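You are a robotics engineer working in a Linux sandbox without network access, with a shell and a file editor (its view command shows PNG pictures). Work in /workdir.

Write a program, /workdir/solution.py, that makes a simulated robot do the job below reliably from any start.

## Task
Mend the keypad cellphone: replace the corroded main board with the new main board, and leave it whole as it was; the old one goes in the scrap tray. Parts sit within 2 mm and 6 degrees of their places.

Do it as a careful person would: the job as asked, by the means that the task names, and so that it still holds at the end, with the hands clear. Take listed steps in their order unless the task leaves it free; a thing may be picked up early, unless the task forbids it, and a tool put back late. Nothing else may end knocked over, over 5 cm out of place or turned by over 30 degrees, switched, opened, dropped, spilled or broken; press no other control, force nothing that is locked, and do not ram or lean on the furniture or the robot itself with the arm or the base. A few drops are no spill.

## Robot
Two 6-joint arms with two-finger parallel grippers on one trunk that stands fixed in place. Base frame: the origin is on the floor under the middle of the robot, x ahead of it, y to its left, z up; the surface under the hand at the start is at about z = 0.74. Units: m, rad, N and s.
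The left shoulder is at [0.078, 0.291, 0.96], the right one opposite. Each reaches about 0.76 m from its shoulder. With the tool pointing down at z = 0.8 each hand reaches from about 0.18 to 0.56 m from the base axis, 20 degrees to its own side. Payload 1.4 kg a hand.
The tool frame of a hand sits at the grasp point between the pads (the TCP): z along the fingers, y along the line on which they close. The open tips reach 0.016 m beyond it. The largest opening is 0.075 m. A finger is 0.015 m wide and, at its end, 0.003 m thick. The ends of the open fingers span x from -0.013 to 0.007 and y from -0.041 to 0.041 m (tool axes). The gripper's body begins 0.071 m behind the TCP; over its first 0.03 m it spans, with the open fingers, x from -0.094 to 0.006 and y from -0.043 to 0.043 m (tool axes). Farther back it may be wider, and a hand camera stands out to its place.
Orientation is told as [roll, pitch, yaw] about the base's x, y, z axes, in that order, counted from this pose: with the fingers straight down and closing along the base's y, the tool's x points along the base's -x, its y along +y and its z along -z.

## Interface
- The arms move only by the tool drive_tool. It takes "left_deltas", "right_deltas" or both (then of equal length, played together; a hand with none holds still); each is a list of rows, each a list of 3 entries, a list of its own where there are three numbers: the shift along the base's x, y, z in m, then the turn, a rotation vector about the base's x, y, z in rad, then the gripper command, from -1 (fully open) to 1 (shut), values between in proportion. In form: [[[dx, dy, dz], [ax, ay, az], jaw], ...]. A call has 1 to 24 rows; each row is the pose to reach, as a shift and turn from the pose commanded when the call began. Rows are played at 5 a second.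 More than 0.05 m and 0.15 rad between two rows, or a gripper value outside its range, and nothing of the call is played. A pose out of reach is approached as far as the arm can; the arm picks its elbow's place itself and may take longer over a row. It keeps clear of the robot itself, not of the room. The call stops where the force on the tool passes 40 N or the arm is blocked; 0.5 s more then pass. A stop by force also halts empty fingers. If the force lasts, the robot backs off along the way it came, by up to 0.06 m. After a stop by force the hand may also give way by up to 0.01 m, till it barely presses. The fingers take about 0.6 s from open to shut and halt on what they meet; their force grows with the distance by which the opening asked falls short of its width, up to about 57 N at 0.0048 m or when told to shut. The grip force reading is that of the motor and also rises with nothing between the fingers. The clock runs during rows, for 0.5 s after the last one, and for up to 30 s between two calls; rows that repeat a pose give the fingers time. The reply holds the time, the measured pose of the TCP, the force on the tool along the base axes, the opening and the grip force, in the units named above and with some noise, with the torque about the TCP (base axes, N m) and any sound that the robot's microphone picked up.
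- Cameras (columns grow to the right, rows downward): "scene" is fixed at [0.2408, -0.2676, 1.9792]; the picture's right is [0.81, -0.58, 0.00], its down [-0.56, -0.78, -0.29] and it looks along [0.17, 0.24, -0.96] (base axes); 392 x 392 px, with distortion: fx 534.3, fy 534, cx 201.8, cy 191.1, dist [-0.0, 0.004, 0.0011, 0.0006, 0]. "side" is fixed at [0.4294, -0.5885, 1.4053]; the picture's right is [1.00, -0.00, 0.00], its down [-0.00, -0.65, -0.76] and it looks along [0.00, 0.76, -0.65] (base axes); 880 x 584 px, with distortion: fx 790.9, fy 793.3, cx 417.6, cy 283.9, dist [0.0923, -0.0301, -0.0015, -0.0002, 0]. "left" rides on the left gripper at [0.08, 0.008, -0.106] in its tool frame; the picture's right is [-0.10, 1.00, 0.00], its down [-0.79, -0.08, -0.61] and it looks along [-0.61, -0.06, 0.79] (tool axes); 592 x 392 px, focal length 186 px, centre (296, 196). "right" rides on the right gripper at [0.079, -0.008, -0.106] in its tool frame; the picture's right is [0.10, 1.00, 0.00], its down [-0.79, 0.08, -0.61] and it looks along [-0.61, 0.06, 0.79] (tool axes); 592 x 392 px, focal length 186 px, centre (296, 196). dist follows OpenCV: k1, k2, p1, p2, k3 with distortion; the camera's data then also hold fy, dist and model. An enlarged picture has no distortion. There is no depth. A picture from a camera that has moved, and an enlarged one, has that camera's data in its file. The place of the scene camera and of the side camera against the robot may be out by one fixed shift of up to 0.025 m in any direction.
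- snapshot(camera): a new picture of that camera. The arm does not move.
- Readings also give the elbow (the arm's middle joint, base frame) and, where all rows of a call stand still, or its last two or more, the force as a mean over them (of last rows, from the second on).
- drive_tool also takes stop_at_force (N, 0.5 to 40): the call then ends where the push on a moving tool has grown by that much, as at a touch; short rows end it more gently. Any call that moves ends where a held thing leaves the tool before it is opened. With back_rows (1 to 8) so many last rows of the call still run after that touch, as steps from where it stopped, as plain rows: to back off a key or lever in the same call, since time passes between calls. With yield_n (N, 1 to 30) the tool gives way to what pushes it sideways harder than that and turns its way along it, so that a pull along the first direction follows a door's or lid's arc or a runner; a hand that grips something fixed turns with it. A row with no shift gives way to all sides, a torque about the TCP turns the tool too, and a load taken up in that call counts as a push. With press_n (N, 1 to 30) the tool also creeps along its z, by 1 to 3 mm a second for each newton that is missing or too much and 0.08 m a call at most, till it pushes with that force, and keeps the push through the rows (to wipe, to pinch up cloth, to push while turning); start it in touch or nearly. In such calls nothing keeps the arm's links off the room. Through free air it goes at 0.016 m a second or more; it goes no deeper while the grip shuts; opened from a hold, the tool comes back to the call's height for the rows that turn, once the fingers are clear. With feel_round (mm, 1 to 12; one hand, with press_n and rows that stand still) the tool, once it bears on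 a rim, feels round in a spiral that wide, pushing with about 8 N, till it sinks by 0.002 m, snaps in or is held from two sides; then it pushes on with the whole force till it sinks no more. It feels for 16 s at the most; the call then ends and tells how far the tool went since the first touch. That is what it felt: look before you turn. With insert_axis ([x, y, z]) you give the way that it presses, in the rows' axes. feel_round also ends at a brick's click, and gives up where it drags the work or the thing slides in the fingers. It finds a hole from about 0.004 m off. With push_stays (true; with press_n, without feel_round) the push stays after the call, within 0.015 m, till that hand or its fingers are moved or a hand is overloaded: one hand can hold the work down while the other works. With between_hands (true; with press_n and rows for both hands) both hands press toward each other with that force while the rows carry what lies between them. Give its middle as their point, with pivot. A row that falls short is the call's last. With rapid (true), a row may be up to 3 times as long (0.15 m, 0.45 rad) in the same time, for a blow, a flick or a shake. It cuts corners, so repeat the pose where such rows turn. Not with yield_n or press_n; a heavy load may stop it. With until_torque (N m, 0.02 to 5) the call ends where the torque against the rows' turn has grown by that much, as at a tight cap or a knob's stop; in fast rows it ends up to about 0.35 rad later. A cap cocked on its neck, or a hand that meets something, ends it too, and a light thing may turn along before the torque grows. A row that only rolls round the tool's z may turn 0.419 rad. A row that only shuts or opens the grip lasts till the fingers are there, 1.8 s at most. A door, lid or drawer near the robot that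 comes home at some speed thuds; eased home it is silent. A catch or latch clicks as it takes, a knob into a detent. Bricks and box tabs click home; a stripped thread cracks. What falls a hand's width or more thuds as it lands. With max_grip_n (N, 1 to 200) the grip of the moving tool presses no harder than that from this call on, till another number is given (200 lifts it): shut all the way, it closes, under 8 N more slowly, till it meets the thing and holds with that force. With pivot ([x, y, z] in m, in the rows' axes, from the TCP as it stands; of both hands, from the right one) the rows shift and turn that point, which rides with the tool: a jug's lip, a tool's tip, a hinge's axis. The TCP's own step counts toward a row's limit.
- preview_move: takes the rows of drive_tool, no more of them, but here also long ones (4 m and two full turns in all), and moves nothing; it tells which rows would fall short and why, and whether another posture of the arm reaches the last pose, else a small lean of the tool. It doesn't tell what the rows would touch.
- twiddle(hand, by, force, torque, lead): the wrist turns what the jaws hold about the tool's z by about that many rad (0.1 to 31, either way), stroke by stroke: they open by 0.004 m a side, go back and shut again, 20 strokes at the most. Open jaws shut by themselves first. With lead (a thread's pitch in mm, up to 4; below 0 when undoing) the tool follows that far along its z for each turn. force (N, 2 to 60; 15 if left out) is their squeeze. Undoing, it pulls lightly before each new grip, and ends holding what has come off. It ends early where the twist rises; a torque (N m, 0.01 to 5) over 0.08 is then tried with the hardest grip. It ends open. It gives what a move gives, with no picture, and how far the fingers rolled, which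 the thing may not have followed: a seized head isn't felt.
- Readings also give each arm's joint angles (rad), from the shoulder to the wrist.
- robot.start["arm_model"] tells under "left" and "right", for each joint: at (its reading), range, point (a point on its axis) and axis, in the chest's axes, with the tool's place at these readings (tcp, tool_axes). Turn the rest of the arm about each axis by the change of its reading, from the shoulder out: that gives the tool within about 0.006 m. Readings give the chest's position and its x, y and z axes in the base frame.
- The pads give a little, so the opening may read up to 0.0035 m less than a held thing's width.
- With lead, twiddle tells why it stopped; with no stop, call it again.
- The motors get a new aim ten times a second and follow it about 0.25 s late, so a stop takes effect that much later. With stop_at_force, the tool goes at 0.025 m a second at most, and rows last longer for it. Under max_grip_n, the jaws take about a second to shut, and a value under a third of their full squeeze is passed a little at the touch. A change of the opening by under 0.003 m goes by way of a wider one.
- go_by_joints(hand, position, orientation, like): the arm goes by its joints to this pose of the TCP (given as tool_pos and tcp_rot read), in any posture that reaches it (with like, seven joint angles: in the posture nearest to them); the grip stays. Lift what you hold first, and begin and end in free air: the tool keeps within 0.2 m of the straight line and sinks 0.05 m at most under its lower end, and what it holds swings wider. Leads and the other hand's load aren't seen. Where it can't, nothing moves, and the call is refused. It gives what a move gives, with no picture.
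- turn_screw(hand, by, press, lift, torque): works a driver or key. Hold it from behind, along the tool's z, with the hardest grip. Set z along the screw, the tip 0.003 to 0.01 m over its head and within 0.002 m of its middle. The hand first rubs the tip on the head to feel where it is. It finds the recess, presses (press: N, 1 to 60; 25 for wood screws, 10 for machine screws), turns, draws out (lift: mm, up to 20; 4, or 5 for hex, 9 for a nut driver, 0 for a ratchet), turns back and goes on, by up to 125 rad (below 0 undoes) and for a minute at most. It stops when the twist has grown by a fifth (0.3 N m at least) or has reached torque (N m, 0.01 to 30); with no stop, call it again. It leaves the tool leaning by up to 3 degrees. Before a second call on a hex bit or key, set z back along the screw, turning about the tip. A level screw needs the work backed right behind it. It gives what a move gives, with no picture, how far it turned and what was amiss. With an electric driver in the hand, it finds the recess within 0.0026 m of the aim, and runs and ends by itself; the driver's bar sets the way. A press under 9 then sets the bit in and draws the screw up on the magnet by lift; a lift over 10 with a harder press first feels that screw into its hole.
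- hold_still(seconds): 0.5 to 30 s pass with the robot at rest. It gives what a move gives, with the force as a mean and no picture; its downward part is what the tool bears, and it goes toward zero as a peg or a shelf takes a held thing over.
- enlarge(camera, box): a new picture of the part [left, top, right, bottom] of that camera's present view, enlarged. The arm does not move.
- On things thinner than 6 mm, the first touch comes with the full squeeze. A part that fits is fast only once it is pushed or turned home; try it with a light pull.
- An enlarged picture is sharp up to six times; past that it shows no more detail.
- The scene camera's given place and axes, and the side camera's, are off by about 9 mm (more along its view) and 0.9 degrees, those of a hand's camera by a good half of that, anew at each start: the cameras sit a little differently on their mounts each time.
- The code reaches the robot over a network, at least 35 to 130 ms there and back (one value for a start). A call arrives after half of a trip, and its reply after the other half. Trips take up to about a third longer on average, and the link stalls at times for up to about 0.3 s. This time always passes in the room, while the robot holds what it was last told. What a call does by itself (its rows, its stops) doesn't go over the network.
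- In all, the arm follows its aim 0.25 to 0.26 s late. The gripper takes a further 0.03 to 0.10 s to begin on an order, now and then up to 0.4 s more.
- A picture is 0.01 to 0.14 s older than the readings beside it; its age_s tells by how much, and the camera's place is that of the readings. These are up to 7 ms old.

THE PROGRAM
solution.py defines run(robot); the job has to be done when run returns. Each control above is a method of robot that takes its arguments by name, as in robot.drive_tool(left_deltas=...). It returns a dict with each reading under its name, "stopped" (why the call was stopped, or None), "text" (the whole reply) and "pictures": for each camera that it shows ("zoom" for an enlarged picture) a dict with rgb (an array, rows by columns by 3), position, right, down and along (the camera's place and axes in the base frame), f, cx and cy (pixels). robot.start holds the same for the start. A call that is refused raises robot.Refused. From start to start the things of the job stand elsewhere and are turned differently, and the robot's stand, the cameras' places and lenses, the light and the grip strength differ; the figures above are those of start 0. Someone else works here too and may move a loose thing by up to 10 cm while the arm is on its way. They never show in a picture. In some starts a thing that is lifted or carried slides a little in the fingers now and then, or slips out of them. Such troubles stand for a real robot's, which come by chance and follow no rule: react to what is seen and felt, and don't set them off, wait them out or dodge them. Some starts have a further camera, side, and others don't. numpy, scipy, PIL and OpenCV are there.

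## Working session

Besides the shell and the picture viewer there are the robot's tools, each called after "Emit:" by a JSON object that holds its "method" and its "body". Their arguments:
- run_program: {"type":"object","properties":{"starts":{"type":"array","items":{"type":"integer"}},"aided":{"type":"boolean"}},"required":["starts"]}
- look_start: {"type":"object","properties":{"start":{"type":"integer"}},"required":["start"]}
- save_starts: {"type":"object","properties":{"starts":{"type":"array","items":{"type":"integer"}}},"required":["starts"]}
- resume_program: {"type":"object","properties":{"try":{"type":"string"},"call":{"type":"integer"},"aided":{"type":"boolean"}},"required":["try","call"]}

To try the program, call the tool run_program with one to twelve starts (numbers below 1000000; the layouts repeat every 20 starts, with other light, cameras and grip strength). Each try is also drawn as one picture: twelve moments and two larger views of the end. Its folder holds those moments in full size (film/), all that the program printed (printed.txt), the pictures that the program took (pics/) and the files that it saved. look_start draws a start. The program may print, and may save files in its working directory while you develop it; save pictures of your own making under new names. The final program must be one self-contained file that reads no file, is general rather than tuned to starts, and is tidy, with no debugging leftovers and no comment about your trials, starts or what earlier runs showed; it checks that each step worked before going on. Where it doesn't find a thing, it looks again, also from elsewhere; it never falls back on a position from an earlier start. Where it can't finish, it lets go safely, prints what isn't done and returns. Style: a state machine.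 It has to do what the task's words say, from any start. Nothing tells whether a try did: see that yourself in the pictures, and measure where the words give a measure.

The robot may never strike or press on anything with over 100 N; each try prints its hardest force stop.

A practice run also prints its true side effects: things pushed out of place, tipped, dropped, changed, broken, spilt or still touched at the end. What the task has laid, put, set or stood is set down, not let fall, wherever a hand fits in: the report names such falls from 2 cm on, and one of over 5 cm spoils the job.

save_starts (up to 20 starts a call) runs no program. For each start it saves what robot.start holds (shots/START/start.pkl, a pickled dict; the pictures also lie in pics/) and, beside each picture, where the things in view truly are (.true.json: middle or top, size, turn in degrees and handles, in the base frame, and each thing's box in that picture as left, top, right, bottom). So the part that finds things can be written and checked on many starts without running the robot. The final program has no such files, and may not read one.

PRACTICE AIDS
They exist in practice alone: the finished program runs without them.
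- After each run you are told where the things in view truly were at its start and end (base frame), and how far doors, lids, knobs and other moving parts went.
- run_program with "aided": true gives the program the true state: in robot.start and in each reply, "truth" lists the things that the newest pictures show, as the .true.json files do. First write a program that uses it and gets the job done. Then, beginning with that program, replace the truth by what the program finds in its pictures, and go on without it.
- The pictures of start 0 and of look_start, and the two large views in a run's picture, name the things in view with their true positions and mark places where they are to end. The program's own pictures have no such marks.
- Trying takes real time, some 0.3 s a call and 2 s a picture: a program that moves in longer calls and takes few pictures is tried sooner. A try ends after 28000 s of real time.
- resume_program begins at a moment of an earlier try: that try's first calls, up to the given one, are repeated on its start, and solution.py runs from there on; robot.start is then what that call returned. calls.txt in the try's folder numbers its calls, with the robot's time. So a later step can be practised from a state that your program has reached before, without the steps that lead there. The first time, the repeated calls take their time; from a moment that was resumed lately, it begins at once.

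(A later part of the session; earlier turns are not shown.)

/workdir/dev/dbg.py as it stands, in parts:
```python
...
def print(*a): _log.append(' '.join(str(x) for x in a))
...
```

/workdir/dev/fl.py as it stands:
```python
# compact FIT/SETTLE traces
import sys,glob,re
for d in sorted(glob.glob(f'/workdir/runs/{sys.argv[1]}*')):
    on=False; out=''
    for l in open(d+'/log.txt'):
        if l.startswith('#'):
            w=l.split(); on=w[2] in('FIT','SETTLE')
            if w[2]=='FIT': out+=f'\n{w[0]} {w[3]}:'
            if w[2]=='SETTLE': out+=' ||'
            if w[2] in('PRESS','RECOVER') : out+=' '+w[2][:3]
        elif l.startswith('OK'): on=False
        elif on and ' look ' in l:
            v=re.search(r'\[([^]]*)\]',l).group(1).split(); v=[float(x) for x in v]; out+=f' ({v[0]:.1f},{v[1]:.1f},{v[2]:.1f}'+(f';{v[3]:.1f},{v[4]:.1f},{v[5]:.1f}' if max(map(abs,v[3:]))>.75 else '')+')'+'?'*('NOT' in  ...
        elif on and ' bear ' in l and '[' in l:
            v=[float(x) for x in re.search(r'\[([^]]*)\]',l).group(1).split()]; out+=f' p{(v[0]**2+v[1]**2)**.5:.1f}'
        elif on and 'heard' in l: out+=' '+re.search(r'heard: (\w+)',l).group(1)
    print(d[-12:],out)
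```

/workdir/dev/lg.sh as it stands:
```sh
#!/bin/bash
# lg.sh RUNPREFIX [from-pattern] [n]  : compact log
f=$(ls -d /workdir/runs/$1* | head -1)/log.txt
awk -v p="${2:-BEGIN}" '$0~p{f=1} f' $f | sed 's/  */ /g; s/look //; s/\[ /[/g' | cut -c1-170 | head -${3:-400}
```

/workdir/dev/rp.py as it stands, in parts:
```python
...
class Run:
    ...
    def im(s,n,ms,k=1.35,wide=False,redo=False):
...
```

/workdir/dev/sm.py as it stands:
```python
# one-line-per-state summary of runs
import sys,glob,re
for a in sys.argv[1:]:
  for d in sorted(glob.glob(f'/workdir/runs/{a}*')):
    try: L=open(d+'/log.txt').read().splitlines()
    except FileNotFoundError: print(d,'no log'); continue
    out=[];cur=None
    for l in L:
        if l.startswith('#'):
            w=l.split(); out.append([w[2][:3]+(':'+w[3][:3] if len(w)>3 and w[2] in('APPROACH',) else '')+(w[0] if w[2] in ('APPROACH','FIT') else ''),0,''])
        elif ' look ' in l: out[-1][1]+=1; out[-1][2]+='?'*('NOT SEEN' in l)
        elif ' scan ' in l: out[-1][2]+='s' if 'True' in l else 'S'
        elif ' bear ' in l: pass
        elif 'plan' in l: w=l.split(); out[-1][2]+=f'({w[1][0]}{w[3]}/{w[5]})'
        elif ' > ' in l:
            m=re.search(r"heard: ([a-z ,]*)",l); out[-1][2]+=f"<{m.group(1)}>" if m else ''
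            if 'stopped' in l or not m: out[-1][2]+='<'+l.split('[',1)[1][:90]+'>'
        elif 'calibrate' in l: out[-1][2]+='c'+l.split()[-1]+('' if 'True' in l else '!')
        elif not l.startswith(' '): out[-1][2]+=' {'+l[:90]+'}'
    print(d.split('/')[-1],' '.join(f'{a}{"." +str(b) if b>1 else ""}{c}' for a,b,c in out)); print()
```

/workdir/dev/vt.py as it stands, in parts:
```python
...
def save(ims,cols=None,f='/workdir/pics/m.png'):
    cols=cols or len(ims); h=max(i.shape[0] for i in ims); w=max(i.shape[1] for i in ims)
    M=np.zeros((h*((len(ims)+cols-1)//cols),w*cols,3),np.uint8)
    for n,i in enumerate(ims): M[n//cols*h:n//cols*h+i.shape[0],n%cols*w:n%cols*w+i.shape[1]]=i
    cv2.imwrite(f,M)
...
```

Emit:
{"method": "run_program", "body": {"starts": [41,43,45,47,48,49,50,52,54,56,57,59]}}

```text
start 41: the program ran to its end; ended at 335 s after 315 calls; force stops 0; side effects: none; picture: runs/027_start41/film.png
truly, at the start (base frame, m): new main board middle [0.528, -0.016, 0.76], turned -45.0 degrees; front shell middle [0.432, 0.08, 0.771], turned -45.0 degrees; orange back cover middle [0.432, 0.08, 0.78], turned -45.0 degrees; scrap top [0.612, -0.1, 0.752], turned -45.0 degrees; phone holder middle [0.432, 0.08, 0.758], turned -45.0 degrees; repair board middle [0.418, 0.066, 0.748], turned -45.0 degrees; repair leaflet middle [0.607, 0.247, 0.873], turned -49.0 degrees; scrap tray middle [0.612, -0.1, 0.76], turned -45.0 degrees
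truly, at the end (base frame, m): new main board middle [0.432, 0.08, 0.776], turned -45.0 degrees; keypad phone battery middle [0.416, 0.064, 0.779], turned -45.0 degrees; loudspeaker middle [0.464, 0.112, 0.78], turned -45.0 degrees; front shell middle [0.432, 0.08, 0.771], turned -45.0 degrees; inner frame middle [0.432, 0.08, 0.778], turned -45.0 degrees; orange back cover middle [0.432, 0.08, 0.78], turned -45.0 degrees; corroded main board middle [0.607, -0.102, 0.756], turned -45.0 degrees; scrap top [0.612, -0.1, 0.752], turned -45.0 degrees; phone holder middle [0.432, 0.08, 0.758], turned -45.0 degrees; repair board middle [0.418, 0.066, 0.748], turned -45.0 degrees; repair leaflet middle [0.607, 0.247, 0.873], turned -49.0 degrees
The phone has its new main board and is closed; the corroded board is in the scrap tray.

start 43: the program ran to its end; ended at 311 s after 306 calls; force stops 0; side effects: none; picture: runs/027_start43/film.png
truly, at the start (base frame, m): new main board middle [0.528, -0.016, 0.76], turned -45.0 degrees; front shell middle [0.432, 0.08, 0.771], turned -45.0 degrees; orange back cover middle [0.432, 0.08, 0.78], turned -45.0 degrees; scrap top [0.612, -0.1, 0.752], turned -45.0 degrees; repair board middle [0.418, 0.066, 0.748], turned -45.0 degrees; phone holder middle [0.432, 0.08, 0.758], turned -45.0 degrees; repair leaflet middle [0.598, 0.246, 0.873], turned -45.0 degrees; scrap tray middle [0.612, -0.1, 0.76], turned -45.0 degrees
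truly, at the end (base frame, m): new main board middle [0.432, 0.08, 0.776], turned -45.0 degrees; keypad phone battery middle [0.416, 0.064, 0.779], turned -45.0 degrees; loudspeaker middle [0.464, 0.112, 0.78], turned -45.0 degrees; front shell middle [0.432, 0.08, 0.771], turned -45.0 degrees; inner frame middle [0.432, 0.08, 0.778], turned -45.0 degrees; orange back cover middle [0.432, 0.08, 0.78], turned -45.0 degrees; corroded main board middle [0.608, -0.103, 0.756], turned -45.0 degrees; scrap top [0.612, -0.1, 0.752], turned -45.0 degrees; phone holder middle [0.432, 0.08, 0.758], turned -45.0 degrees; repair board middle [0.418, 0.066, 0.748], turned -45.0 degrees; repair leaflet middle [0.598, 0.246, 0.873], turned -45.0 degrees
The phone has its new main board and is closed; the corroded board is in the scrap tray.

start 45: the program ran to its end; ended at 332 s after 307 calls; force stops 0; side effects: none; picture: runs/027_start45/film.png
truly, at the start (base frame, m): new main board middle [0.457, 0.055, 0.76], turned -45.0 degrees; front shell middle [0.361, 0.151, 0.771], turned -45.0 degrees; orange back cover middle [0.361, 0.151, 0.78], turned -45.0 degrees; scrap top [0.542, -0.029, 0.752], turned -45.0 degrees; phone holder middle [0.361, 0.151, 0.758], turned -45.0 degrees; repair board middle [0.347, 0.137, 0.748], turned -45.0 degrees; repair leaflet middle [0.512, 0.332, 0.873], turned -45.0 degrees; scrap tray middle [0.542, -0.029, 0.76], turned -45.0 degrees
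truly, at the end (base frame, m): new main board middle [0.361, 0.151, 0.776], turned -45.0 degrees; keypad phone battery middle [0.345, 0.134, 0.779], turned -45.0 degrees; loudspeaker middle [0.393, 0.183, 0.78], turned -45.0 degrees; front shell middle [0.361, 0.151, 0.771], turned -45.0 degrees; inner frame middle [0.361, 0.151, 0.778], turned -45.0 degrees; orange back cover middle [0.361, 0.151, 0.78], turned -45.0 degrees; corroded main board middle [0.542, -0.034, 0.756], turned -45.0 degrees; scrap top [0.542, -0.03, 0.752], turned -45.0 degrees; repair leaflet middle [0.512, 0.332, 0.873], turned -45.0 degrees; phone holder middle [0.361, 0.151, 0.758], turned -45.0 degrees; repair board middle [0.347, 0.137, 0.748], turned -45.0 degrees
approach: the right camera doesn't make out its fingers and the holder
approach: the right camera doesn't make out its fingers and the holder
The phone has its new main board and is closed; the corroded board is in the scrap tray.

start 47: the program ran to its end; ended at 308 s after 315 calls; force stops 0; side effects: none; picture: runs/027_start47/film.png
truly, at the start (base frame, m): new main board middle [0.528, -0.015, 0.76], turned -45.0 degrees; front shell middle [0.432, 0.08, 0.771], turned -45.0 degrees; orange back cover middle [0.432, 0.08, 0.78], turned -45.0 degrees; scrap top [0.612, -0.1, 0.752], turned -45.0 degrees; phone holder middle [0.432, 0.08, 0.758], turned -45.0 degrees; repair board middle [0.418, 0.066, 0.748], turned -45.0 degrees; repair leaflet middle [0.608, 0.247, 0.873], turned -45.0 degrees; scrap tray middle [0.612, -0.1, 0.76], turned -45.0 degrees
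truly, at the end (base frame, m): new main board middle [0.432, 0.08, 0.776], turned -45.0 degrees; keypad phone battery middle [0.416, 0.064, 0.779], turned -45.0 degrees; loudspeaker middle [0.464, 0.112, 0.78], turned -45.0 degrees; front shell middle [0.432, 0.08, 0.771], turned -45.0 degrees; inner frame middle [0.432, 0.08, 0.778], turned -45.0 degrees; orange back cover middle [0.432, 0.08, 0.78], turned -45.0 degrees; corroded main board middle [0.609, -0.104, 0.756], turned -45.0 degrees; scrap top [0.612, -0.1, 0.752], turned -45.0 degrees; phone holder middle [0.432, 0.08, 0.758], turned -45.0 degrees; repair board middle [0.418, 0.066, 0.748], turned -45.0 degrees; repair leaflet middle [0.608, 0.247, 0.873], turned -45.0 degrees
The phone has its new main board and is closed; the corroded board is in the scrap tray.

start 48: the program ran to its end; ended at 480 s after 485 calls; force stops 0; side effects: none; picture: runs/027_start48/film.png
truly, at the start (base frame, m): new main board middle [0.528, -0.015, 0.76], turned -45.0 degrees; front shell middle [0.432, 0.08, 0.771], turned -45.0 degrees; orange back cover middle [0.432, 0.08, 0.78], turned -45.0 degrees; scrap top [0.612, -0.1, 0.752], turned -45.0 degrees; phone holder middle [0.432, 0.08, 0.758], turned -45.0 degrees; repair board middle [0.418, 0.066, 0.748], turned -45.0 degrees; repair leaflet middle [0.593, 0.259, 0.873], turned -45.0 degrees; scrap tray middle [0.612, -0.1, 0.76], turned -45.0 degrees
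truly, at the end (base frame, m): new main board middle [0.432, 0.08, 0.776], turned -45.0 degrees; keypad phone battery middle [0.416, 0.063, 0.779], turned -45.0 degrees; loudspeaker middle [0.464, 0.112, 0.78], turned -45.0 degrees; front shell middle [0.432, 0.08, 0.771], turned -45.0 degrees; inner frame middle [0.432, 0.08, 0.778], turned -45.0 degrees; orange back cover middle [0.432, 0.08, 0.78], turned -45.0 degrees; corroded main board middle [0.607, -0.103, 0.756], turned -45.0 degrees; scrap top [0.612, -0.1, 0.752], turned -45.0 degrees; phone holder middle [0.432, 0.08, 0.758], turned -45.0 degrees; repair leaflet middle [0.593, 0.259, 0.873], turned -45.0 degrees; repair board middle [0.418, 0.066, 0.748], turned -45.0 degrees
carry: the inner frame slipped out of the fingers
reach: the loudspeaker has moved under the fingers
reach: the loudspeaker has moved under the fingers
reach: the loudspeaker has moved under the fingers
reach: the loudspeaker has moved under the fingers
The phone has its new main board and is closed; the corroded board is in the scrap tray.

start 49: the program ran to its end; ended at 307 s after 304 calls; force stops 0; side effects: none; picture: runs/027_start49/film.png
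truly, at the start (base frame, m): new main board middle [0.528, -0.015, 0.76], turned -45.0 degrees; front shell middle [0.432, 0.08, 0.771], turned -45.0 degrees; orange back cover middle [0.432, 0.08, 0.78], turned -45.0 degrees; scrap top [0.612, -0.1, 0.752], turned -45.0 degrees; phone holder middle [0.432, 0.08, 0.758], turned -45.0 degrees; repair board middle [0.418, 0.066, 0.748], turned -45.0 degrees; repair leaflet middle [0.592, 0.245, 0.873], turned -44.0 degrees; scrap tray middle [0.612, -0.1, 0.76], turned -45.0 degrees
truly, at the end (base frame, m): new main board middle [0.432, 0.081, 0.776], turned -45.0 degrees; keypad phone battery middle [0.416, 0.064, 0.779], turned -45.0 degrees; loudspeaker middle [0.463, 0.112, 0.78], turned -45.0 degrees; front shell middle [0.432, 0.08, 0.771], turned -45.0 degrees; inner frame middle [0.432, 0.08, 0.778], turned -45.0 degrees; orange back cover middle [0.432, 0.08, 0.78], turned -45.0 degrees; corroded main board middle [0.608, -0.101, 0.756], turned -45.0 degrees; scrap top [0.612, -0.1, 0.752], turned -45.0 degrees; phone holder middle [0.432, 0.08, 0.758], turned -45.0 degrees; repair leaflet middle [0.592, 0.245, 0.873], turned -44.0 degrees; repair board middle [0.418, 0.066, 0.748], turned -45.0 degrees
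The phone has its new main board and is closed; the corroded board is in the scrap tray.

start 50: the program ran to its end; ended at 298 s after 306 calls; force stops 0; side effects: none; picture: runs/027_start50/film.png
truly, at the start (base frame, m): new main board middle [0.528, -0.016, 0.76], turned -45.0 degrees; front shell middle [0.432, 0.08, 0.771], turned -45.0 degrees; orange back cover middle [0.432, 0.08, 0.78], turned -45.0 degrees; scrap top [0.612, -0.1, 0.752], turned -45.0 degrees; phone holder middle [0.432, 0.08, 0.758], turned -45.0 degrees; repair board middle [0.418, 0.066, 0.748], turned -45.0 degrees; repair leaflet middle [0.581, 0.276, 0.873], turned -49.0 degrees; scrap tray middle [0.612, -0.1, 0.76], turned -45.0 degrees
truly, at the end (base frame, m): new main board middle [0.432, 0.08, 0.776], turned -45.0 degrees; keypad phone battery middle [0.416, 0.064, 0.779], turned -44.0 degrees; loudspeaker middle [0.464, 0.112, 0.78], turned -45.0 degrees; front shell middle [0.432, 0.08, 0.771], turned -45.0 degrees; inner frame middle [0.432, 0.08, 0.778], turned -45.0 degrees; orange back cover middle [0.432, 0.08, 0.78], turned -45.0 degrees; corroded main board middle [0.612, -0.105, 0.756], turned -46.0 degrees; scrap top [0.612, -0.1, 0.752], turned -45.0 degrees; repair leaflet middle [0.581, 0.276, 0.873], turned -49.0 degrees; phone holder middle [0.432, 0.08, 0.758], turned -45.0 degrees; repair board middle [0.418, 0.066, 0.748], turned -45.0 degrees
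The phone has its new main board and is closed; the corroded board is in the scrap tray.

start 52: the program ran to its end; ended at 334 s after 311 calls; force stops 0; side effects: none; picture: runs/027_start52/film.png
truly, at the start (base frame, m): new main board middle [0.598, -0.015, 0.76], turned -45.0 degrees; front shell middle [0.503, 0.08, 0.771], turned -45.0 degrees; orange back cover middle [0.503, 0.08, 0.78], turned -45.0 degrees; scrap top [0.683, -0.1, 0.752], turned -45.0 degrees; phone holder middle [0.503, 0.08, 0.758], turned -45.0 degrees; repair board middle [0.489, 0.066, 0.748], turned -45.0 degrees; repair leaflet middle [0.671, 0.249, 0.873], turned -42.0 degrees; scrap tray middle [0.683, -0.1, 0.76], turned -45.0 degrees
truly, at the end (base frame, m): new main board middle [0.502, 0.08, 0.776], turned -45.0 degrees; keypad phone battery middle [0.486, 0.064, 0.779], turned -46.0 degrees; loudspeaker middle [0.535, 0.112, 0.78], turned -45.0 degrees; front shell middle [0.503, 0.08, 0.771], turned -45.0 degrees; inner frame middle [0.503, 0.08, 0.778], turned -45.0 degrees; orange back cover middle [0.503, 0.08, 0.78], turned -45.0 degrees; corroded main board middle [0.677, -0.104, 0.756], turned -45.0 degrees; scrap top [0.683, -0.1, 0.752], turned -45.0 degrees; phone holder middle [0.503, 0.08, 0.758], turned -45.0 degrees; repair board middle [0.489, 0.066, 0.748], turned -45.0 degrees
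The phone has its new main board and is closed; the corroded board is in the scrap tray.

start 54: the program ran to its end; ended at 335 s after 322 calls; force stops 0; side effects: none; picture: runs/027_start54/film.png
truly, at the start (base frame, m): new main board middle [0.528, -0.015, 0.76], turned -45.0 degrees; front shell middle [0.432, 0.08, 0.771], turned -45.0 degrees; orange back cover middle [0.432, 0.08, 0.78], turned -45.0 degrees; scrap top [0.612, -0.1, 0.752], turned -45.0 degrees; phone holder middle [0.432, 0.08, 0.758], turned -45.0 degrees; repair board middle [0.418, 0.066, 0.748], turned -45.0 degrees; repair leaflet middle [0.602, 0.248, 0.873], turned -43.0 degrees; scrap tray middle [0.612, -0.1, 0.76], turned -45.0 degrees
truly, at the end (base frame, m): new main board middle [0.432, 0.08, 0.776], turned -45.0 degrees; keypad phone battery middle [0.416, 0.064, 0.779], turned -45.0 degrees; loudspeaker middle [0.464, 0.112, 0.78], turned -45.0 degrees; front shell middle [0.432, 0.08, 0.771], turned -45.0 degrees; inner frame middle [0.432, 0.08, 0.778], turned -45.0 degrees; orange back cover middle [0.432, 0.08, 0.78], turned -45.0 degrees; corroded main board middle [0.606, -0.102, 0.756], turned -45.0 degrees; scrap top [0.612, -0.1, 0.752], turned -45.0 degrees; phone holder middle [0.432, 0.08, 0.758], turned -45.0 degrees; repair board middle [0.418, 0.066, 0.748], turned -45.0 degrees; repair leaflet middle [0.602, 0.248, 0.873], turned -43.0 degrees
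The phone has its new main board and is closed; the corroded board is in the scrap tray.

start 56: the program ran to its end; ended at 442 s after 403 calls; force stops 0; side effects: none; picture: runs/027_start56/film.png
truly, at the start (base frame, m): new main board middle [0.563, 0.091, 0.76], turned -45.0 degrees; front shell middle [0.467, 0.186, 0.771], turned -45.0 degrees; orange back cover middle [0.467, 0.186, 0.78], turned -45.0 degrees; scrap top [0.648, 0.006, 0.752], turned -45.0 degrees; phone holder middle [0.467, 0.186, 0.758], turned -45.0 degrees; repair board middle [0.453, 0.172, 0.748], turned -45.0 degrees; repair leaflet middle [0.642, 0.351, 0.873], turned -44.0 degrees; scrap tray middle [0.648, 0.006, 0.76], turned -45.0 degrees
truly, at the end (base frame, m): new main board middle [0.468, 0.186, 0.776], turned -45.0 degrees; keypad phone battery middle [0.451, 0.17, 0.779], turned -45.0 degrees; loudspeaker middle [0.5, 0.218, 0.78], turned -45.0 degrees; front shell middle [0.468, 0.186, 0.771], turned -45.0 degrees; inner frame middle [0.468, 0.186, 0.778], turned -45.0 degrees; orange back cover middle [0.468, 0.186, 0.78], turned -45.0 degrees; corroded main board middle [0.641, -0.001, 0.756], turned -60.0 degrees; scrap top [0.648, 0.006, 0.752], turned -45.0 degrees; phone holder middle [0.468, 0.186, 0.758], turned -45.0 degrees; repair board middle [0.453, 0.172, 0.748], turned -45.0 degrees; repair leaflet middle [0.642, 0.351, 0.873], turned -44.0 degrees
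The phone has its new main board and is closed; the corroded board is in the scrap tray.

start 57: the program ran to its end; ended at 326 s after 300 calls; force stops 0; side effects: none; picture: runs/027_start57/film.png
truly, at the start (base frame, m): new main board middle [0.528, -0.016, 0.76], turned -45.0 degrees; front shell middle [0.432, 0.08, 0.771], turned -45.0 degrees; orange back cover middle [0.432, 0.08, 0.78], turned -45.0 degrees; scrap top [0.612, -0.1, 0.752], turned -45.0 degrees; phone holder middle [0.432, 0.08, 0.758], turned -45.0 degrees; repair board middle [0.418, 0.066, 0.748], turned -45.0 degrees; repair leaflet middle [0.597, 0.246, 0.873], turned -43.0 degrees; scrap tray middle [0.612, -0.1, 0.76], turned -45.0 degrees
truly, at the end (base frame, m): new main board middle [0.432, 0.08, 0.776], turned -45.0 degrees; keypad phone battery middle [0.416, 0.064, 0.779], turned -45.0 degrees; loudspeaker middle [0.464, 0.112, 0.78], turned -45.0 degrees; front shell middle [0.432, 0.08, 0.771], turned -45.0 degrees; inner frame middle [0.432, 0.08, 0.778], turned -45.0 degrees; orange back cover middle [0.432, 0.08, 0.78], turned -45.0 degrees; corroded main board middle [0.609, -0.102, 0.756], turned -45.0 degrees; scrap top [0.612, -0.1, 0.752], turned -45.0 degrees; phone holder middle [0.432, 0.08, 0.758], turned -45.0 degrees; repair board middle [0.418, 0.066, 0.748], turned -45.0 degrees; repair leaflet middle [0.597, 0.246, 0.873], turned -43.0 degrees
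The phone has its new main board and is closed; the corroded board is in the scrap tray.

start 59: the program ran to its end; ended at 313 s after 309 calls; force stops 0; side effects: none; picture: runs/027_start59/film.png
truly, at the start (base frame, m): new main board middle [0.492, 0.02, 0.76], turned -45.0 degrees; front shell middle [0.397, 0.115, 0.771], turned -45.0 degrees; orange back cover middle [0.397, 0.115, 0.78], turned -45.0 degrees; scrap top [0.577, -0.065, 0.752], turned -45.0 degrees; phone holder middle [0.397, 0.115, 0.758], turned -45.0 degrees; repair board middle [0.383, 0.101, 0.748], turned -45.0 degrees; repair leaflet middle [0.564, 0.275, 0.873], turned -46.0 degrees; scrap tray middle [0.577, -0.065, 0.76], turned -45.0 degrees
truly, at the end (base frame, m): new main board middle [0.397, 0.115, 0.776], turned -45.0 degrees; keypad phone battery middle [0.38, 0.099, 0.779], turned -45.0 degrees; loudspeaker middle [0.428, 0.147, 0.78], turned -45.0 degrees; front shell middle [0.397, 0.115, 0.771], turned -45.0 degrees; inner frame middle [0.397, 0.115, 0.778], turned -45.0 degrees; orange back cover middle [0.397, 0.115, 0.78], turned -45.0 degrees; corroded main board middle [0.576, -0.069, 0.756], turned -45.0 degrees; scrap top [0.577, -0.065, 0.752], turned -45.0 degrees; phone holder middle [0.397, 0.115, 0.758], turned -45.0 degrees; repair board middle [0.383, 0.101, 0.748], turned -45.0 degrees; repair leaflet middle [0.564, 0.275, 0.873], turned -46.0 degrees
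The phone has its new main board and is closed; the corroded board is in the scrap tray.
```

```bash
cd /workdir/dev; mkdir -p v5; cp p*.py dbg.py v5/; python3 sm.py 027_start45 027_start48 027_start56 | cut -c1-2000; python3 sm.py 027 | grep -o 'c0\.[0-9]*/[0-9]*!*' | tr '\n' ' '; grep -c 'NOT SEEN' ../runs/027*/log.txt | tr '\n' ' ' | sed 's/..\/runs\/027_start//g; s/\/log.txt//g'
```

```text
027_start45 BEGss APP:cov#10(l90/0)c0.95/108 REA.3 GRI CAR.2<pop> SET REL APP:fra#44(l90/0) REA.3 GRI CAR.2<pop> SET REL APP:old#74(r90/27)c0.89/102 {approach: the right camera doesn't make out its fingers and the holder} REC APP:old#87(r90/27) {approach: the right camera doesn't make out its fingers and the holder} REC APP:old#96(l0/33) REA.3 GRI CAR.2s SET REL INSss APP:new#134(l90/0) REA.3 GRI CAR.3 FIT#164.5 SET PRE REL APP:new#182(l90/0) APP:fra#184(l90/0) REA.3 GRI CAR.3 FIT#215.5 SET.5 PRE<snap> REL APP:fra#240(l90/0) APP:cov#243(l90/0) REA.3 GRI CAR.3 FIT#275.5 SET.5 PRE<snap> REL APP:cov#301(l90/0) FINss {The phone has its new main board and is closed; the corroded board is in the scrap tray.}

027_start48 BEGss APP:cov#10(l90/0)c0.87/96 REA.3 GRI CAR.2<pop> SET REL APP:fra#46(l90/0) REA.3 GRI CAR<pop><'stopped in row 7 (left hand): the held thing left the tool; the commanded pose is now the> {carry: the inner frame slipped out of the fingers} REC SEE?s SEE?Ss APP:old#83(r90/33)c0.92/104 REA.4 GRI CAR.2s SET REL INSss APP:new#133(r90/27) REA.3 GRI CAR.3 FIT#161.7 SET.4 PRE REL APP:new#189(l90/0) APP:fra#194(l90/0) DRA SEE?s APP:fra#223(l90/0) DRA SEE?s APP:fra#249(l90/0) REA.4 GRI CAR.2 FIT#278.4 SET.2 PRE<snap> REL SEE APP:fra#298(l90/0) APP:spk#300(l90/0) REA.5 GRI CAR.2 FIT#339.6 SET.3 PRE REL APP:spk#372(l90/0) APP:spk#376(l90/0) REA {reach: the loudspeaker has moved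 under the fingers} REC APP:spk#385(l90/0) REA {reach: the loudspeaker has moved under the fingers} REC APP:spk#395(l90/0) REA {reach: the loudspeaker has moved under the fingers} REC APP:spk#406(l90/0) REA {reach: the loudspeaker has moved under the fingers} REC APP:spk#418(l-90/0) APP:spk#423(l0/0) APP:cov#426(l90/0) REA.3 GRI CAR.3 FIT#456.4 SET.4 PRE<snap> REL APP:cov#477(l90/0) FINss {The phone has its new main board and is closed; the corroded board is in the scrap tray.}

027_start56 BEGss APP:cov#10(l90/0)c0.95/108 REA.3 GRI CAR.2<pop> SET REL APP:fra#47(l90/0) REA.4 GRI CAR.2<pop> SET REL APP:old#88(r90/51)c0.89/99 REA.3 GRI CAR.3s SET REL INSss APP:new#146(l0/24) REA.4 GRI CAR.4 FIT#184.13 SET.12 CAR.3 FIT#244.12 SET.5 PRE REL APP:new#284(l90/0) APP:fra#288(l90/0) REA.3 GRI CAR.3 FIT#319.4 SET<snap> PRE REL APP:fra#334(l90/0) APP:cov#337(l90/0) REA.4 GRI CAR.3 FIT#374.6 SET.2 PRE<snap> REL APP:cov#396(l90/0) FINss {The phone has its new main board and is closed; the corroded board is in the scrap tray.}

c0.91/96 c0.88/100 c0.84/89 c0.96/109 c0.95/108 c0.89/102 c0.91/104 c0.84/96 c0.87/96 c0.92/104 c0.94/108 c0.93/106 c0.90/99 c0.83/94 c0.89/101 c0.92/105 c0.92/105 c0.89/101 c0.95/108 c0.89/99 c0.89/102 c0.87/97 c0.88/99 c0.93/106 41:0 43:0 45:0 47:0 48:4 49:0 50:0 52:0 54:1 56:0 57:0 59:0 
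```

```bash
cd /workdir/dev; python3 fl.py 027_start56 | cut -c1-1100; ./lg.sh 027_start48 'slipped' 75 | cut -c1-125
```

```text
/027_start56 
#184 new: (0.6,0.7,17.1) (0.9,1.3,15.7) (-0.1,0.2,12.4) (-3.1,-1.4,10.2) (0.0,1.2,9.7) (0.4,0.3,8.1) (1.0,1.3,7.4) (0.5,0.8,6.1) (0.6,0.8,6.1) (0.7,0.9,6.0) (0.9,1.0,6.0) (1.0,0.9,6.0) (1.0,1.0,5.9) || p0.3 (0.9,1.1,6.0) p0.9 (0.9,1.1,6.0) p1.5 (0.9,1.1,6.0) p2.1 (0.8,1.1,6.0) p2.6 (0.8,0.9,5.9) p3.3 (0.8,0.8,5.9) p3.9 (0.6,0.6,5.8) p4.5 (0.5,0.3,5.9;0.2,0.9,-0.2) p5.1 (0.5,0.1,5.7;0.3,1.1,-0.2) p5.7 (0.3,-0.0,5.5;0.5,1.7,-0.1) p6.0 (0.1,-0.1,5.9;0.3,2.0,0.2) p6.0 (-1.7,15.2,4.8;0.5,0.8,1.9)
#244 new: (-0.6,-0.4,14.4) (0.1,-0.1,13.6) (0.2,-0.2,8.6) (2.2,1.2,8.6) (0.4,-0.2,6.3) (0.3,-0.2,6.4) (0.3,-0.2,6.3) (0.3,-0.2,6.2) (0.3,-0.2,6.1) (0.4,-0.2,6.0) (0.3,-0.2,6.0) (0.3,-0.1,5.9) || p0.0 (0.1,-0.1,5.6) p0.6 (0.0,-0.1,5.4;-0.8,-0.2,0.5) p1.3 (-0.0,-0.2,5.3;-1.0,-0.2,0.4) p1.8 (0.0,-0.2,5.2;-1.0,-0.2,0.3) p2.4 (-0.1,0.2,0.2;-0.1,0.8,-0.5) PRE
#319 frame: (-1.4,1.8,13.2) (-1.0,0.7,9.0) (-0.4,0.3,8.0) (0.1,-0.7,5.9) || p0.1 (-0.7,-0.8,1.7) snap PRE
#374 cover: (0.1,0.7,18.3) (-0.2,-1.1,14.3) (0.6,-0.6,14.0) (0.6,-0.5,12.9) (0.9,-0.1,12.4) (-0.7,-1.3,9.8) || p0.3 (-0.9,0.0,5.4) p0.2 (-0.4,0.3,1.6) PRE
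carry: the inner frame slipped out of the fingers
#68 t=77 RECOVER frame clear
#70 t=79 SEEK frame clear
 #72 frame b0.72/170 p0.10/39 [-109.5 -1.5 0. 0. 0. -0.2] tool [0.6 13.7 56.5] lag 3 Fz -0.9 NOT SEEN
 #74 scan left frame True 0.63/178 [-71.5 9.8 1.8 -2.3 -14.3 -1.1]
 #75 muster ['spk'] ['0.79/101', '0.53/40'] 
#75 t=79 SEEK spk clear
 #77 spk b0.92/234 p0.47/37 [-71.1 54.9 2.7 -2.3 -14.3 -1.1] tool [-22.6 -45.4 59.7] lag 3 Fz -0.9 NOT SEEN
 #79 scan left spk False 0.51/39 [-71.1 54.9 2.7 -2.3 -14.3 -1.1]
 #83 scan left spk True 0.91/68 [-70.2 30.8 -0.7 -1.9 -0.9 179.4]
#83 t=86 APPROACH old scrap
 plan right yaw 90 pitch 33 room [0.55, 0.23] 12
 calibrate right True [77.4 -13.8 -112.8] 0.92/104
 bench [441.4 95. 745. 0. 0. -45.2] offset [2.2 11.7 -7.4] lean [-1.9 2.4 -2.3] 0.75/192
 #91 old b0.70/173 p0.91/142 [0.2 0.4 -0.6 0.1 -0.2 -0. ] tool [-1.5 16.2 31.7] lag 5 Fz -0.4 
#91 t=104 REACH old scrap
 #96 old b0.87/183 p0.89/123 [0.1 0.4 -0.6 0.1 -0. -0. ] tool [2.7 19.4 17.4] lag -4 Fz 1.0 
 #98 old b0.83/174 p0.88/119 [0.1 0.5 -0.7 0.2 -0.1 -0.1] tool [0.9 18.1 14.8] lag -3 Fz 0.4 
 #100 old b0.84/177 p0.88/112 [0.1 0.4 -0.6 0.1 -0.2 -0.1] tool [0.1 17.3 9.5] lag -4 Fz 0.8 
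 #102 old b0.81/171 p0.87/105 [0. 0.5 -0.7 0.1 -0.1 -0. ] tool [-0.1 17.5 5.3] lag -4 Fz 0.5 
#102 t=113 GRIP old scrap
 #105 old b0.81/173 p0.89/86 [-0.1 0.8 -0.4 -0. 0.7 -0.1] tool [0. 18.4 5.4] lag -6 Fz 2.1 
#105 t=116 CARRY old scrap
 #109 old b0.81/185 p0.83/80 [-1. 0.7 16.8 -0.1 0.1 -0.2] tool [-0. 18.4 5.2] lag 5 Fz -1.6 
 #112 old b0.00/0 p0.91/87 [250.2 -4.7 42.8 0.2 -0.3 0. ] tool [0. 18.7 5.1] lag -3 Fz 0.0 
 #114 scan right tray True 1.00/81 [260.6 -1.9 0. 0. 0. -0. ]
#114 t=124 SET_DOWN old scrap
#124 t=136 RELEASE old scrap
#127 t=139 INSPECT_TRAY old scrap
 #131 scan scene tray True 0.99/149 [255.8 0. 0. 0. 0. 0.1]
 #133 scan scene old True 0.86/135 [254. -5.8 6. -1.3 -3.5 0.4]
#133 t=144 APPROACH new fit
 plan right yaw 90 pitch 27 room [0.29, 0.35] 12
 #137 new b0.80/223 p0.87/212 [136.2 0.4 7.6 -0.2 -0.1 0.2] tool [-1.5 18.5 41.7] lag -2 Fz 0.5 
#137 t=154 REACH new fit
 #142 new b0.73/189 p0.85/188 [136.2 0.6 7.4 -0.1 -0.1 0.2] tool [0.6 17.9 15.1] lag -2 Fz 0.0 
 #145 new b0.76/191 p0.84/180 [136.1 0.7 7.4 -0.1 -0. 0.2] tool [1.6 17.7 9.6] lag -3 Fz 1.6 
 #148 new b0.77/179 p0.82/174 [136.3 0.7 7.5 -0.1 -0.3 0.2] tool [1.4 17.9 4.5] lag -3 Fz 1.1 
#148 t=164 GRIP new fit
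 #152 new b0.82/192 p0.91/155 [138.2 2.9 7.8 -0. -0.3 0.8] tool [-0.3 18.2 4.8] lag -5 Fz 2.6 
#152 t=168 CARRY new fit
 #156 new b0.77/215 p0.86/147 [137.2 1.2 37.2 -0.6 -0.2 0.7] tool [-0.2 18.2 4.8] lag 8 Fz -0.3 
 #159 new b0.80/285 p0.84/143 [66.7 1.7 39.3 -0.2 -0.3 0.4] tool [-0.2 18.3 4.8] lag 7 Fz -1.4 
 #159 below []
 #161 new b0.80/163 p0.94/159 [1.1 0.1 15.1 -0.4 -0. -0.2] tool [-0.3 18.3 4.8] lag 7 Fz -0.5 
#161 t=178 FIT new fit
 #163 new b0.81/160 p0.96/163 [0.9 1. 15.2 -0.2 0. -0.2] tool [-0.2 18.3 4.8] lag -3 Fz 0.4 
 #165 new b0.79/156 p0.96/163 [0.8 -0.2 10.2 0.3 0.1 -0.2] tool [-0.2 18.3 4.8] lag -3 Fz 0.3 
 #167 new b0.78/151 p0.95/162 [-0. -0. 10.3 0.3 -0.3 -0.2] tool [-0.2 18.3 4.8] lag -4 Fz -0.1 
 #169 new b0.78/152 p0.95/162 [-0.1 0.8 10.8 0.3 -0.4 -0.2] tool [-0.3 18.3 4.7] lag -7 Fz -0.6 
 #171 new b0.77/158 p0.97/164 [-1.5 1.5 9.6 0.5 0.1 0.2] tool [-0.2 18.2 4.8] lag -8 Fz 0.1 
 #173 new b0.81/156 p0.96/163 [-1.5 1. 7.9 0.2 0.1 0.2] tool [-0.3 18.2 4.8] lag -8 Fz 0.8 
 #175 new b0.78/151 p0.93/157 [-1.3 0.3 5.5 0.1 0.2 0.2] tool [-0.2 18.1 4.8] lag -8 Fz -1.2 
#175 t=188 SETTLE new fit
 bear [0.3 -0.1 -1.9] [0. 0. 0.]
 #177 new b0.80/150 p0.93/157 [-1.3 -0.2 4.7 -0. 0.2 0.2] tool [-0.2 18.2 4.8] lag -9 Fz 2.6 
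 bear [0.5 0.1 -2. ] [0. -21. -16.]
 #179 new b0.83/154 p0.91/155 [-1.3 -0.1 4.9 -0.1 0.1 0.1] tool [-0.3 18.2 4.7] lag -10 Fz 2.7 
 bear [1.1 0.1 -2.1] [8. -35. -27.]
 #181 new b0.77/154 p0.93/157 [0.3 -0.5 4.5 -0.3 -0.3 -0.3] tool [-0.2 18.2 4.8] lag -11 Fz -0.7 
 bear [-0.5 0.7 -2.1] [42. 0. 3.]
 #183 new b0.83/172 p0.95/163 [0.3 0.3 -0. -0.3 -0.3 -0.2] tool [-0.1 18.2 4.8] lag -3 Fz 1.2 
 bear 0 0
#184 t=196 PRESS new fit
 bear 0 0
#186 t=201 RELEASE new fit
#189 t=204 APPROACH new fit
 plan left yaw 90 pitch 0 room [0.52] 12
 #194 new b0.72/172 p0.88/214 [0.2 0.2 -0.4 -0.1 0.1 -0.2] tool [-2.1 19.6 35.6] lag -4 Fz 1.2 
#194 t=214 APPROACH frame fit
 plan left yaw 90 pitch 0 room [0.9] 12
 #199 frame b0.85/200 p0.87/205 [-71.8 9.9 4. 0.8 -12.2 -0.9] tool [9.5 13.8 33.2] lag -2 Fz 0.3 
 #200 muster [] ['0.97/109', '0.91/68'] 
#200 t=219 DRAG frame drag
#218 t=240 SEEK frame drag
```

```bash
cd /workdir/dev; ./lg.sh 027_start48 '#298 ' 90 | grep -v 'bear' | sed 's/lag.*Fz [-0-9.]*//' | cut -c1-125; python3 - <<'EOF'
from rp import *
R=Run('027_start45')
rs=[r for r in R.rec if r['model']=='reg' and 74<r['n']<97]
print([(r['n'],round(r['support'],2),r['count']) for r in rs])
Q=Run('027_start48')
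save([R.im(rs[0]['n'],'reg',1.3,True),R.im(rs[1]['n'],'reg',1.3,True),Q.im(376,'spk',1.3),Q.im(383,'spk',1.3)],2)
EOF
```

```text
 #298 spk b0.79/241 p1.00/96 [-71. 24.2 -0.9 -0.7 -0.5 -179.9] tool [-69.9 9.5 58.9]  
#298 t=308 APPROACH frame fit
 plan left yaw 90 pitch 0 room [0.52] 12
 #299 frame b0.77/200 p0.93/233 [-0.3 -0.5 -0.1 0.4 -1.1 0. ] tool [0.1 15.2 33. ]  
 #300 muster [] ['0.99/129', '1.00/96'] 
#300 t=308 APPROACH spk fit
 plan left yaw 90 pitch 0 room [0.2, 0.19] 12
 #306 spk b0.76/196 p0.95/91 [-71.9 23.3 -0.9 0.5 -0.3 179.8] tool [6.2 -2.4 35. ]  
#306 t=320 REACH spk fit
 #311 spk b0.69/143 p1.00/105 [-71. 22.8 -1.9 -0.2 -0.5 -179.9] tool [0.1 -3.3 17. ]  
 #314 spk b0.70/142 p0.97/102 [-70.7 22.8 -2.1 -0.1 -0.5 -179.9] tool [-0.3 -0.5 16.8]  
 #318 spk b0.66/129 p0.98/103 [-70.6 23. -1.9 0.3 -0.2 -179.6] tool [-0.6 0.3 10.5]  
 #324 spk b0.69/130 p0.91/95 [-70.3 23.3 -1.3 1.8 0.2 -179. ] tool [1.2 0.9 1.9]  
 #328 spk b0.71/135 p0.92/97 [-70.3 23.2 -1.5 1.2 0.1 -179.2] tool [0.5 0.2 4.4]  
#328 t=340 GRIP spk fit
 #332 spk b0.71/147 p1.00/74 [-66.8 22.8 -1.7 0.4 -0.7 -179.1] tool [-0. -1.2 9.3]  
#332 t=343 CARRY spk fit
 #335 spk b0.85/211 p1.00/74 [-67.6 23.4 41.3 -0.1 -0.3 -178.9] tool [0. -1.2 9.3]  
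 #339 spk b0.86/221 p1.00/74 [-1. 0.9 16.9 0.7 0.2 -0.5] tool [0. -1. 9.]  
#339 t=350 FIT spk fit
 #342 spk b0.85/214 p1.00/74 [-0. -0.6 14.2 0.4 -0.1 -0.2] tool [0. -1. 8.9]  
 #345 spk b0.82/201 p1.00/74 [-1.1 -1.7 10.9 0.1 0.4 0.2] tool [0. -1. 9.]  
 #348 spk b0.80/195 p1.00/74 [0.9 -1.1 7.6 0. 0.2 0.2] tool [-0. -1. 9.]  
 #351 spk b0.78/188 p0.89/66 [2.3 -1.5 5.1 -0.6 -0.3 0.2] tool [-0. -1.2 9.3]  
 #354 spk b0.89/215 p1.00/74 [1.3 -0.4 5. 0.1 -0.2 0.1] tool [-0. -1.1 9.1]  
 #357 spk b0.88/215 p0.88/65 [-0.5 -0.8 4.1 -0.1 0. 0.1] tool [-0. -1.1 9.2]  
#357 t=357 SETTLE spk fit
 #360 spk b0.78/189 p0.97/72 [1.9 0.7 0.6 0.2 -0.4 -0. ] tool [-0. -1.1 9.2]  
 #363 spk b0.80/193 p0.97/72 [1.8 0.8 0.5 0.2 -0.4 -0.2] tool [-0. -1.1 9.2]  
 #366 spk b0.78/186 p0.92/68 [-0.9 1. -0.6 0. 0.3 -0.4] tool [-0. -1.1 9. ]  
#367 t=362 PRESS spk fit
#369 t=367 RELEASE spk fit
#372 t=370 APPROACH spk fit
 plan left yaw 90 pitch 0 room [0.2] 12
 #376 spk b0.82/222 p0.88/84 [-0.1 -0.8 1.7 -2.3 2.1 1.7] tool [-1.8 1.3 36.3]  
#376 t=372 APPROACH spk fit
 plan left yaw 90 pitch 0 room [0.24, 0.2] 12
 #378 spk b0.85/231 p0.89/85 [-0.2 -0.9 1.9 -2.6 2.5 2.1] tool [-2. 1.3 36.2]  
#378 t=372 REACH spk fit
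 #383 spk b0.78/188 p0.96/92 [0. 0. 0. 0. 0. 0.] tool [-0.3 -0.9 13.9]  
reach: the loudspeaker has moved under the fingers
#383 t=377 RECOVER spk fit
#385 t=380 APPROACH spk fit
 plan left yaw 90 pitch 0 room [0.25, 0.2] 12
 #389 spk b0.74/212 p0.75/73 [-0.5 -1.7 2.7 -2.8 4.7 3.4] tool [-5.5 0.2 39.3]  
#389 t=382 REACH spk fit
 #393 spk b0.84/199 p0.84/81 [0. 0. 0. 0. 0. 0.] tool [-2.4 0.5 13. ]  
reach: the loudspeaker has moved under the fingers
#393 t=387 RECOVER spk fit
#395 t=389 APPROACH spk fit
 plan left yaw 90 pitch 0 room [0.27, 0.2] 12
 #399 spk b0.78/225 p0.76/74 [-0.8 -1.3 2.5 -2.7 6.1 4.3] tool [-7.2 -2. 42.5]  
#399 t=392 REACH spk fit
 #404 spk b0.87/201 p0.93/97 [0. 0. 0. 0. 0. 0.] tool [-1.8 3.1 14.1]  
reach: the loudspeaker has moved under the fingers
#404 t=397 RECOVER spk fit
#406 t=400 APPROACH spk fit
 plan left yaw 90 pitch 0 room [0.29, 0.21] 12
 #410 spk b0.78/227 p0.82/86 [0.3 -1.3 2.6 -2.5 0.9 0.9] tool [-2.9 -2.2 42.3]  
#410 t=402 REACH spk fit
 #416 spk b0.77/191 p0.94/90 [0. 0. 0. 0. 0. 0.] tool [-1.9 1.2 15. ]  
reach: the loudspeaker has moved under the fingers
#416 t=409 RECOVER spk fit
#418 t=413 APPROACH spk fit
 plan left yaw -90 pitch 0 room [0.5, 0.45] 12
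 #423 spk b0.85/208 p0.97/93 [0. 0. 0. 0. 0. 0.] tool [7.3 -3.7 43.3]  
#423 t=422 APPROACH spk fit
 plan left yaw 0 pitch 0 room [0.36] 12
 #426 spk b0.65/162 p0.96/80 [0. 0. 0. 0. 0. 0.] tool [-4.8 2.2 38.1]  
#426 t=427 APPROACH cover fit
 plan left yaw 90 pitch 0 room [0.7, 0.51] 12
 #430 cover b0.77/160 p0.89/150 [-189.8 6.9 0. 0.1 0.4 0.1] tool [11.7 -1.4 39. ]  
#430 t=434 REACH cover fit
 #435 cover b0.79/109 p0.95/180 [-189.4 6.9 -0.1 0.2 0.3 0.2] tool [1. -0.2 23. ]  
 #438 cover b0.82/98 p0.99/187 [-189.5 7.1 -0.1 0.2 0.2 0.1] tool [0.5 -0.2 8.6]  
 #441 cover b0.80/92 p0.99/188 [-189.6 7. -0.1 0.2 0.3 0.1] tool [-0.8 -0.6 5.5]  
#441 t=442 GRIP cover fit
 #445 cover b0.79/104 p1.00/161 [-191.6 7.3 0.1 0.2 0.2 0. ] tool [0. -0.6 5.6]  
#445 t=445 CARRY cover fit
 #448 cover b0.72/155 p1.00/161 [-192.3 7.3 44.3 0. 0.6 -0.1] tool [0.1 -0.5 5.5]  
 #451 cover b0.93/198 p1.00/161 [-72.1 5.4 46.9 0.5 -0.2 -0. ] tool [0. -0.5 5.4]  
 #454 below ['0.94/140', '0.97/108', '0.00/0']
 #456 cover b0.84/184 p1.00/161 [-2.6 3.3 23.2 0.2 0.3 0.4] tool [-0. -0.5 5.5]  
#456 t=454 FIT cover fit
 #458 cover b0.84/177 p0.99/160 [-0.1 -0.2 20.1 0.3 0.1 0. ] tool [0. -0.4 5.4]  
[(80, np.float64(0.48), 150), (82, np.float64(0.55), 145), (84, np.float64(0.45), 117), (86, np.float64(0.6), 186), (89, np.float64(0.52), 167), (91, np.float64(0.56), 143), (93, np.float64(0.47), 125), (95, np.float64(0.31), 102)]
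```

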